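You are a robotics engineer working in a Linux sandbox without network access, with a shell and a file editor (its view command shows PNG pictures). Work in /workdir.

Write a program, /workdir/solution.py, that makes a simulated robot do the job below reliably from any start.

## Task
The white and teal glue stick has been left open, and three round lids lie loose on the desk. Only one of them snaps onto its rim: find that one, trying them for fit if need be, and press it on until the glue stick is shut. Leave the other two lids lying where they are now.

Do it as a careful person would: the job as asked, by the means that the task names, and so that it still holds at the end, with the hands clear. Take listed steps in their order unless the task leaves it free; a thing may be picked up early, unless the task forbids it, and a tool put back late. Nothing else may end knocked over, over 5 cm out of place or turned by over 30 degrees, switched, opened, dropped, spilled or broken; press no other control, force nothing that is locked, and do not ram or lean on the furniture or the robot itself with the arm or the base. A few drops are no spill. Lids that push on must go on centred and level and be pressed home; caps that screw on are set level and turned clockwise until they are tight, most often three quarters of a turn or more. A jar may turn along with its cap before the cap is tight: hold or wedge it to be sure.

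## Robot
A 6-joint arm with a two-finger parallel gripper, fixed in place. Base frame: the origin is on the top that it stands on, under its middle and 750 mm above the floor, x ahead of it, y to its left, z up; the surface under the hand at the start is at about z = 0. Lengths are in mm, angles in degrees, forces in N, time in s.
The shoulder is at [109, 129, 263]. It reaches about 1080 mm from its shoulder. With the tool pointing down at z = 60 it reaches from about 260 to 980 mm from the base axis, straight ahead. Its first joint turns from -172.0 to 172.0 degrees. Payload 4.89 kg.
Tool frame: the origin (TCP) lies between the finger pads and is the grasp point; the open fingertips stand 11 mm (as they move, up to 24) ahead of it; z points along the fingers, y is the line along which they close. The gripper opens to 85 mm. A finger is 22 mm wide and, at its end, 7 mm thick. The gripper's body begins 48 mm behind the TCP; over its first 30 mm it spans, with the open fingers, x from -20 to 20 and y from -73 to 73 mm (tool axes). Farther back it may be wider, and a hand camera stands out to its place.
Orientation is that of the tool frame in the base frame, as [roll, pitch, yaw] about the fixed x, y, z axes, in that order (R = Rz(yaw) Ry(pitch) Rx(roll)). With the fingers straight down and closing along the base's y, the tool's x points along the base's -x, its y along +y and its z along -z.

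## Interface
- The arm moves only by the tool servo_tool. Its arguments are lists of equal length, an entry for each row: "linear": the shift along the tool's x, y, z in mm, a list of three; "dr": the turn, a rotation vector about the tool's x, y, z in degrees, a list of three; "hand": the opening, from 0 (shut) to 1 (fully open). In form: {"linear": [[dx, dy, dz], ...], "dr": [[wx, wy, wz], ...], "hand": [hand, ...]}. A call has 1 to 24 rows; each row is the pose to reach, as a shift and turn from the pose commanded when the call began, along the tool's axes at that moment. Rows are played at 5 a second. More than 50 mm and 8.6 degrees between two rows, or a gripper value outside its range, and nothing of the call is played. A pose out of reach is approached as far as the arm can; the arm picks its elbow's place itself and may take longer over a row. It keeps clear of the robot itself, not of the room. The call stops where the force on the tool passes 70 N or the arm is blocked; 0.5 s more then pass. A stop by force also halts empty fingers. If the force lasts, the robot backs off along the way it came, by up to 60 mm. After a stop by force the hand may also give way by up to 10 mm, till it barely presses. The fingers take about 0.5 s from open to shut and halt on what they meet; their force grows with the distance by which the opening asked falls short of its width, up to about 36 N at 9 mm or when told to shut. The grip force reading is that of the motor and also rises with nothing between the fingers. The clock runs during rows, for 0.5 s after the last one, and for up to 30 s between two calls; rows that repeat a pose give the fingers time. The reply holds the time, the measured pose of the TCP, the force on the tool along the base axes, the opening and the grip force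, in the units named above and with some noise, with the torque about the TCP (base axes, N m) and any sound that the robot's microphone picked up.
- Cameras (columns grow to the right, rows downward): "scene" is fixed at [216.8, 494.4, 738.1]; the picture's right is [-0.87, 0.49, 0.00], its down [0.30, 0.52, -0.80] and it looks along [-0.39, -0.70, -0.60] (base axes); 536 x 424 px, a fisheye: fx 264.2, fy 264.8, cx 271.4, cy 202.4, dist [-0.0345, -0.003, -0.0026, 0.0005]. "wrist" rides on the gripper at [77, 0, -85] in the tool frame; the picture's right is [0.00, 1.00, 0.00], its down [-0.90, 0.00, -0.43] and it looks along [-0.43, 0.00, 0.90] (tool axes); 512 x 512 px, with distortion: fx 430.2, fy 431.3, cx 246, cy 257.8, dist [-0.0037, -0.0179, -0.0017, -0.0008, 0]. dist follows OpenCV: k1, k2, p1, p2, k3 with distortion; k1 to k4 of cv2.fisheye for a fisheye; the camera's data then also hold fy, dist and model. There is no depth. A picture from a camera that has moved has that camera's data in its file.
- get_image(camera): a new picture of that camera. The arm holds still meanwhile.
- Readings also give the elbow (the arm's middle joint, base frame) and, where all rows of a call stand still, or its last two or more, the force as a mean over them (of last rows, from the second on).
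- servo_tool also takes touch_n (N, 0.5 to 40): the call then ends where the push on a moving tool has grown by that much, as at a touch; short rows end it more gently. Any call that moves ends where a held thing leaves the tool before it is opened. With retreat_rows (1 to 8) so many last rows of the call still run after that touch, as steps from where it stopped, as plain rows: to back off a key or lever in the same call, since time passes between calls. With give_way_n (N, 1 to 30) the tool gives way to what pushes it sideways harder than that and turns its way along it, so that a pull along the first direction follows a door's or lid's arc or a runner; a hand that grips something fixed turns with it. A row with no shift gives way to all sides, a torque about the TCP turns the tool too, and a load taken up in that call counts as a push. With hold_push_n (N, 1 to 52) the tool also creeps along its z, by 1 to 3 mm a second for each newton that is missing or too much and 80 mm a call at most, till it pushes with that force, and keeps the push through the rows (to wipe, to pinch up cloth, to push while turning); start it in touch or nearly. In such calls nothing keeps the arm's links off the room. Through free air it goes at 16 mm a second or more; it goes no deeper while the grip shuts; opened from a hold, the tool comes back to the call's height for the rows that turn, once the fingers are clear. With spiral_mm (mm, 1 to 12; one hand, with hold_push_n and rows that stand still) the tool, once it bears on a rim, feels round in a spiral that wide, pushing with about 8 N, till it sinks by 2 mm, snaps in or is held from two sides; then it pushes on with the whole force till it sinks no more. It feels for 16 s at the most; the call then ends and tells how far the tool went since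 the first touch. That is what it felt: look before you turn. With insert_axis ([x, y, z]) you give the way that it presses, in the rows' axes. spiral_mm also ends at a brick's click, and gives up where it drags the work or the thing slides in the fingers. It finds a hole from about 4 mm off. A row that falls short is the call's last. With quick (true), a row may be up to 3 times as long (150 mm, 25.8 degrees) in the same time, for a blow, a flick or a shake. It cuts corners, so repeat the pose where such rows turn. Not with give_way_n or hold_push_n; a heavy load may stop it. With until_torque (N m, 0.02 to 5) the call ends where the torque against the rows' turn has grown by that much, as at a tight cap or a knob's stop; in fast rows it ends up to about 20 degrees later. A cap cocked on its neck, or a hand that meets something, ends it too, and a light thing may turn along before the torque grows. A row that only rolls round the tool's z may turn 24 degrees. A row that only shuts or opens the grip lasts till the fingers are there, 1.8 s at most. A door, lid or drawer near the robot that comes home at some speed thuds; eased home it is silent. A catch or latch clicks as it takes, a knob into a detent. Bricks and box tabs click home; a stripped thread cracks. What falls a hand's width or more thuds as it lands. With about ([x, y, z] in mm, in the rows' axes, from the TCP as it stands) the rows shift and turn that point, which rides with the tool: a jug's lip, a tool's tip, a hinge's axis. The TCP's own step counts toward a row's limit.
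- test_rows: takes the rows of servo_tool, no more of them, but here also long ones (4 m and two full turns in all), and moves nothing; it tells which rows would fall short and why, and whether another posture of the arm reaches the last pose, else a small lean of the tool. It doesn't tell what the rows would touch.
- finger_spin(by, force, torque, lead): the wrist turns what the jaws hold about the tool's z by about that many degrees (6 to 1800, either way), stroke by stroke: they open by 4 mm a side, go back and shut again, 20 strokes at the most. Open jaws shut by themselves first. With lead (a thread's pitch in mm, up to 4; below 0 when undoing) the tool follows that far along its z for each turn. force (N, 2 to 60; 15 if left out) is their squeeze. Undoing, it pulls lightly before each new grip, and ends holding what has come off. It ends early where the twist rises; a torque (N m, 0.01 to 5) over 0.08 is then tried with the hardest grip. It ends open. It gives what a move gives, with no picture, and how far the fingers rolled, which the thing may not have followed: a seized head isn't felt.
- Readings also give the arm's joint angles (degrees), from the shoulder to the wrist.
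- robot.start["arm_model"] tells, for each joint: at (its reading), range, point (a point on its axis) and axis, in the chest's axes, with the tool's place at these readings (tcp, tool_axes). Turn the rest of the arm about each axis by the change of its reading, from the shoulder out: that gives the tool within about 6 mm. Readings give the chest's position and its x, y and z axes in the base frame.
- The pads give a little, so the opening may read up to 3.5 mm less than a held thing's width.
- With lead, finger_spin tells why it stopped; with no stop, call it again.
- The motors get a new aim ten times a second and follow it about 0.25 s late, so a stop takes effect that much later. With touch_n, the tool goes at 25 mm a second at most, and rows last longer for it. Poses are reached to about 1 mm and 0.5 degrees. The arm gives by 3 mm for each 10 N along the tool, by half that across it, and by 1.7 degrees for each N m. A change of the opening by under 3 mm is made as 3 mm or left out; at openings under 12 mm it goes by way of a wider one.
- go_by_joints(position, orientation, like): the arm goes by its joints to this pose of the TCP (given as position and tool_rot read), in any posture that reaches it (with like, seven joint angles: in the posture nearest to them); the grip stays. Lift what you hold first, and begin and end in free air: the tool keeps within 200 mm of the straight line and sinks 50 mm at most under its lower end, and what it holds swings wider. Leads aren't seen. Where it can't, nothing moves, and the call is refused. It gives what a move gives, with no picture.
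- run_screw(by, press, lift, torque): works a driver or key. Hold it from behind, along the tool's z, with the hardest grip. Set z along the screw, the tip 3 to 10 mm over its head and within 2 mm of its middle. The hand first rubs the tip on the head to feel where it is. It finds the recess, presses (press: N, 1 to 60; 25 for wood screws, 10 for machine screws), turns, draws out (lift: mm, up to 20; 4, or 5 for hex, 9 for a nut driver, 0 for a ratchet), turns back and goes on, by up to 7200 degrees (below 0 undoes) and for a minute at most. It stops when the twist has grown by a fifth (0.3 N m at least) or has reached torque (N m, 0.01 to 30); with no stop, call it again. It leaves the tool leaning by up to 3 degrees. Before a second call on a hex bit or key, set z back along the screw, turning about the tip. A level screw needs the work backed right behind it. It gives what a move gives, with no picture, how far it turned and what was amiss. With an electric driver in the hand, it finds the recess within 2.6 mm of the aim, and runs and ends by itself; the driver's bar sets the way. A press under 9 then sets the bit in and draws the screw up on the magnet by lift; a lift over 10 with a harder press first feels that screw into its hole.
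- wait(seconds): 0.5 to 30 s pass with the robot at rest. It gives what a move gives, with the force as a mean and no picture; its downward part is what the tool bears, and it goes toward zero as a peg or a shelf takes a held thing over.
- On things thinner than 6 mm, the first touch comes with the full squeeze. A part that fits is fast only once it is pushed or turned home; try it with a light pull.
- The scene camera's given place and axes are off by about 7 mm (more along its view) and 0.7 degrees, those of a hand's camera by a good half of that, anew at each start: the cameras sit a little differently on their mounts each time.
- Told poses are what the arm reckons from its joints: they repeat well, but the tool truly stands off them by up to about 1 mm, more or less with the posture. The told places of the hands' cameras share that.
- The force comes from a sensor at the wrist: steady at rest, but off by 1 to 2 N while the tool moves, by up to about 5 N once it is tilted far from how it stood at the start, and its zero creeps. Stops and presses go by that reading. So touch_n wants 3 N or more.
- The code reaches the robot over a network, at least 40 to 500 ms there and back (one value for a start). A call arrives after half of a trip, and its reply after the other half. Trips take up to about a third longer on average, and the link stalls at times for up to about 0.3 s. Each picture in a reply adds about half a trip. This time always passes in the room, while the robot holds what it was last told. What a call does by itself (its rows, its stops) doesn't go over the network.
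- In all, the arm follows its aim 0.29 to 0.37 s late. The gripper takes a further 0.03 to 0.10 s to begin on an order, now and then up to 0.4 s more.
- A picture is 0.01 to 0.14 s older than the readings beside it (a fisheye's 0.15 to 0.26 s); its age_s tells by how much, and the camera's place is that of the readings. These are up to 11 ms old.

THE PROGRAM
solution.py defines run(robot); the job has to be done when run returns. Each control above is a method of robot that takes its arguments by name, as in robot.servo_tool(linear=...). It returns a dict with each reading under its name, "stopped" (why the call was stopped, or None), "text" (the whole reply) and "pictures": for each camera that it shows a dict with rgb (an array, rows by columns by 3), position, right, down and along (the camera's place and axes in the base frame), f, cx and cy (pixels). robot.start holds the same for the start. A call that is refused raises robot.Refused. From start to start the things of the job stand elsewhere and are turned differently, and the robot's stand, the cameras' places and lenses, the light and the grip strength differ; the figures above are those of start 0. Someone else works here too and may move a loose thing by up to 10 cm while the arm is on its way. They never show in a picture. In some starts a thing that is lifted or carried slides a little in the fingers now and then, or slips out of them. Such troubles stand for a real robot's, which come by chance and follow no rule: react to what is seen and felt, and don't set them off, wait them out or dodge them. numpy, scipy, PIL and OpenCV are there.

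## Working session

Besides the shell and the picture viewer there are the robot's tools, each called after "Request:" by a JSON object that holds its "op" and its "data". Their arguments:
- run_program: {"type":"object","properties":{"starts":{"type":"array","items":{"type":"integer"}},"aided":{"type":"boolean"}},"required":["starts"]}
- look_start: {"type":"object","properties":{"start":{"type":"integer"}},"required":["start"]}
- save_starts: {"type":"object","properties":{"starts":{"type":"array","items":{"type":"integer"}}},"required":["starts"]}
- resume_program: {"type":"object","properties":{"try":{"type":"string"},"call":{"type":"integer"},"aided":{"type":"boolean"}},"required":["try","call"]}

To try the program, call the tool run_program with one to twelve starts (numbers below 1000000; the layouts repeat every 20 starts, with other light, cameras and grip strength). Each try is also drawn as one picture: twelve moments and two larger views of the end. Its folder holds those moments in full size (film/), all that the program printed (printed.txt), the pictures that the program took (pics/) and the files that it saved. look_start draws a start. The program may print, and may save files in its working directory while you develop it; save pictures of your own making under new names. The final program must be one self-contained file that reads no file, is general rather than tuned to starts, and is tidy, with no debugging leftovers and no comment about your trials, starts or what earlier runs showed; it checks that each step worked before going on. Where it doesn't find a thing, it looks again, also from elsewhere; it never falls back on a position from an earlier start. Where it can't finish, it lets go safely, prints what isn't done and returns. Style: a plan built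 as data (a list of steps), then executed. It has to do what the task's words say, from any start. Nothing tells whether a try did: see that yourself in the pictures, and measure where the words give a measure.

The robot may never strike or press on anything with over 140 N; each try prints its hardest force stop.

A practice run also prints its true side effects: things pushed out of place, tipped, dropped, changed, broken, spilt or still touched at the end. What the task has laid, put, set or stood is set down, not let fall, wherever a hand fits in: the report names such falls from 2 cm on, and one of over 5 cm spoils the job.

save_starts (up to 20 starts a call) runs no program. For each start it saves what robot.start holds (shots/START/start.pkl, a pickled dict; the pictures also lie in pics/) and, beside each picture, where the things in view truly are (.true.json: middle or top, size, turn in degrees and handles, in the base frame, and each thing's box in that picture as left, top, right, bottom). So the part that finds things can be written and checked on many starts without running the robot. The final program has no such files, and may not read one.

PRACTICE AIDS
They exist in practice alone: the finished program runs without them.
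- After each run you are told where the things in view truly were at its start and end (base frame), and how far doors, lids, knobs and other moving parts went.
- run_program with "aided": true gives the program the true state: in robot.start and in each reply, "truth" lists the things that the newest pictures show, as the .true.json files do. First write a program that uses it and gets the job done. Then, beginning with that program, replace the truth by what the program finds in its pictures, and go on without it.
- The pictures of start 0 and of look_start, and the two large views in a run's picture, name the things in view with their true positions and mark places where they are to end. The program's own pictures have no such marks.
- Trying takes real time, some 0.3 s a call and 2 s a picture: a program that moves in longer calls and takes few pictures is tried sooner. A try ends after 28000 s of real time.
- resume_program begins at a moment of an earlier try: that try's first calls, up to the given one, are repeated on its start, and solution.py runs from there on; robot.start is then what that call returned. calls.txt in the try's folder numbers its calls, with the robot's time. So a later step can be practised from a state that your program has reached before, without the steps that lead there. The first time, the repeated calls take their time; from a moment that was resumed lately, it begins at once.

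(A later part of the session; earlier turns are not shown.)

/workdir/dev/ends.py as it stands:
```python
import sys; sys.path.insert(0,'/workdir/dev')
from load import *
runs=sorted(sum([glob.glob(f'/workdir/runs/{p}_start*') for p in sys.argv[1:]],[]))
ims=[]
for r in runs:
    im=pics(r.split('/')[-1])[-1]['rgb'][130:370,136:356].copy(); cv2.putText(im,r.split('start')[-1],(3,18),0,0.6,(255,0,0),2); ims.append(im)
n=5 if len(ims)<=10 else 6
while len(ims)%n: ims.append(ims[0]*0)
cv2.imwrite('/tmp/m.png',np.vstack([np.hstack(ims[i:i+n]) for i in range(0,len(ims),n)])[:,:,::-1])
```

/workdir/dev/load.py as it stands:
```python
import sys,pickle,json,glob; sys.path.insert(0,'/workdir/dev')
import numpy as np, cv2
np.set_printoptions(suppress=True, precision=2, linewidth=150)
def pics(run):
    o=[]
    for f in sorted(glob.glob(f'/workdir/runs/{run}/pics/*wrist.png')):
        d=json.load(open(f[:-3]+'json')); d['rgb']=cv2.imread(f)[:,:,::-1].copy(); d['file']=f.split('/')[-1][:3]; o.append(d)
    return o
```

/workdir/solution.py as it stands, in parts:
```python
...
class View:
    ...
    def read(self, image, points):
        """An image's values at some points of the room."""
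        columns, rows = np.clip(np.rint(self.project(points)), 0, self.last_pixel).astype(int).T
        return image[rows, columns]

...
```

```bash
cd /workdir && python3 dev/ends.py 034 035; cmp solution.py runs/035_start374099/solution.py && cmp solution.py runs/034_start330000/solution.py && echo "same file as tried"; python3 - <<'E'
import glob,json,os
for r in sorted(glob.glob('runs/03[45]_*')):
    zs=[round(json.load(open(f))['position'][2]) for f in sorted(glob.glob(r+'/pics/*wrist.json'))]
    i=min(range(len(zs)),key=lambda k:zs[k])
    print(r[5:], 'camera heights from the grip on:', zs[i:], '|', open(r+'/printed.txt').read().strip())
E
```

```text
same file as tried
034_start330000 camera heights from the grip on: [112, 229, 220, 188, 254] | The glue stick is shut.
034_start332321 camera heights from the grip on: [111, 230, 220, 189, 189, 189, 255] | The glue stick is shut.
034_start334642 camera heights from the grip on: [112, 230, 221, 189, 254] | The glue stick is shut.
034_start336963 camera heights from the grip on: [112, 229, 219, 189, 189, 189, 254] | The glue stick is shut.
034_start339284 camera heights from the grip on: [112, 229, 219, 188, 188, 188, 254] | The glue stick is shut.
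034_start341605 camera heights from the grip on: [112, 229, 220, 188, 254] | The glue stick is shut.
034_start343926 camera heights from the grip on: [111, 230, 219, 189, 254] | The glue stick is shut.
034_start346247 camera heights from the grip on: [112, 230, 220, 190, 254] | The glue stick is shut.
034_start348568 camera heights from the grip on: [111, 230, 220, 190, 253] | The glue stick is shut.
034_start350889 camera heights from the grip on: [112, 229, 219, 188, 254] | The glue stick is shut.
035_start353210 camera heights from the grip on: [112, 230, 221, 190, 254] | The glue stick is shut.
035_start355531 camera heights from the grip on: [112, 230, 221, 189, 255] | The glue stick is shut.
035_start357852 camera heights from the grip on: [112, 230, 219, 189, 188, 189, 254] | The glue stick is shut.
035_start360173 camera heights from the grip on: [112, 230, 220, 189, 189, 189, 255] | The glue stick is shut.
035_start362494 camera heights from the grip on: [112, 230, 220, 190, 189, 189, 255] | The glue stick is shut.
035_start364815 camera heights from the grip on: [112, 230, 220, 189, 189, 189, 254] | The glue stick is shut.
035_start367136 camera heights from the grip on: [112, 230, 220, 189, 189, 189, 221, 190, 255] | The glue stick is shut.
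035_start369457 camera heights from the grip on: [112, 230, 220, 190, 189, 189, 254] | The glue stick is shut.
035_start371778 camera heights from the grip on: [112, 230, 220, 190, 190, 190, 221, 189, 254] | The glue stick is shut.
035_start374099 camera heights from the grip on: [112, 230, 219, 187, 255] | The glue stick is shut.
```

View /tmp/m.png

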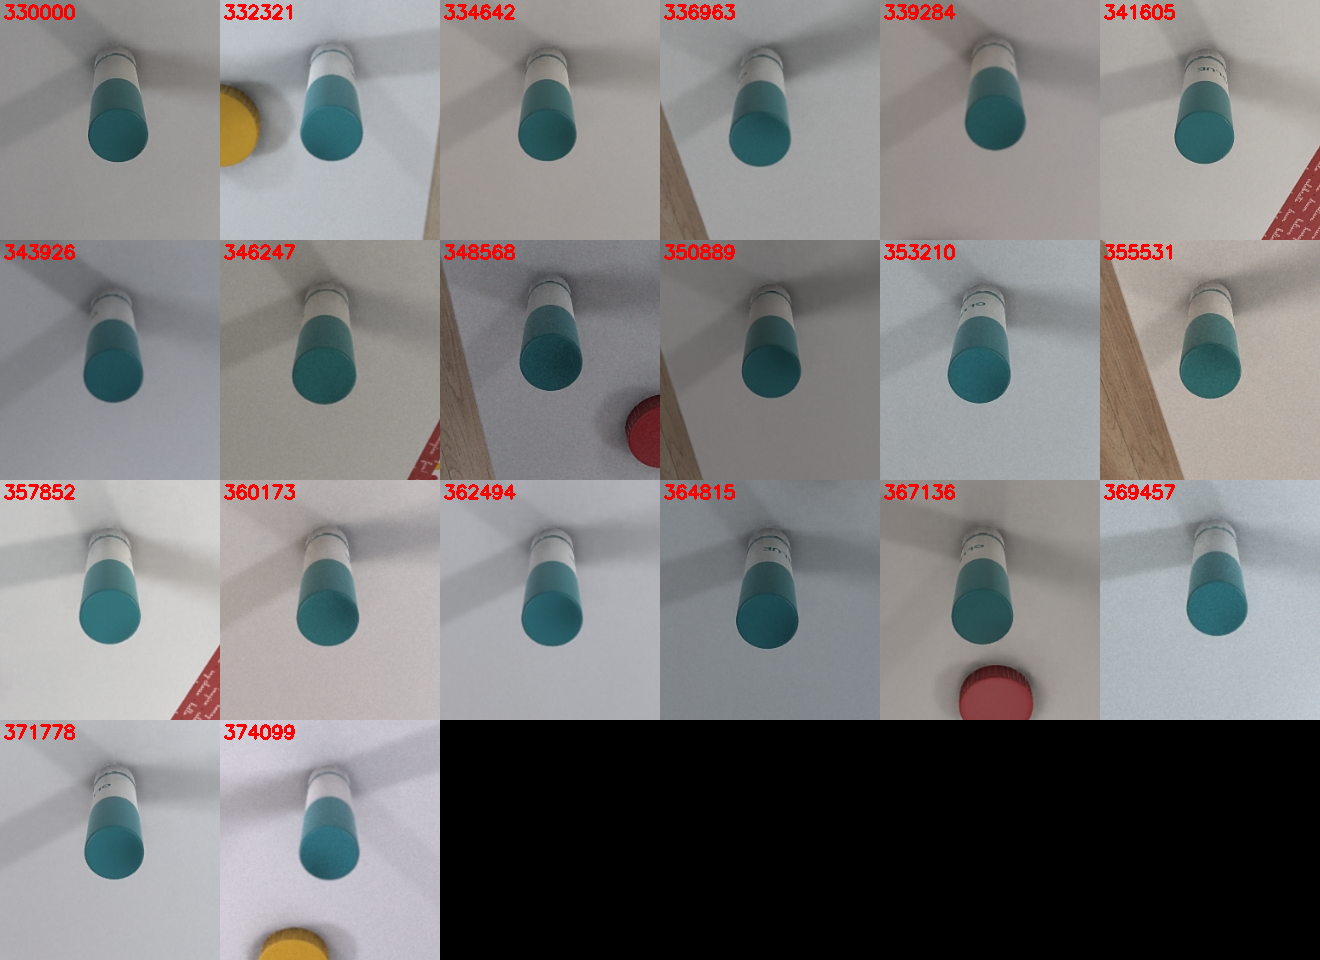

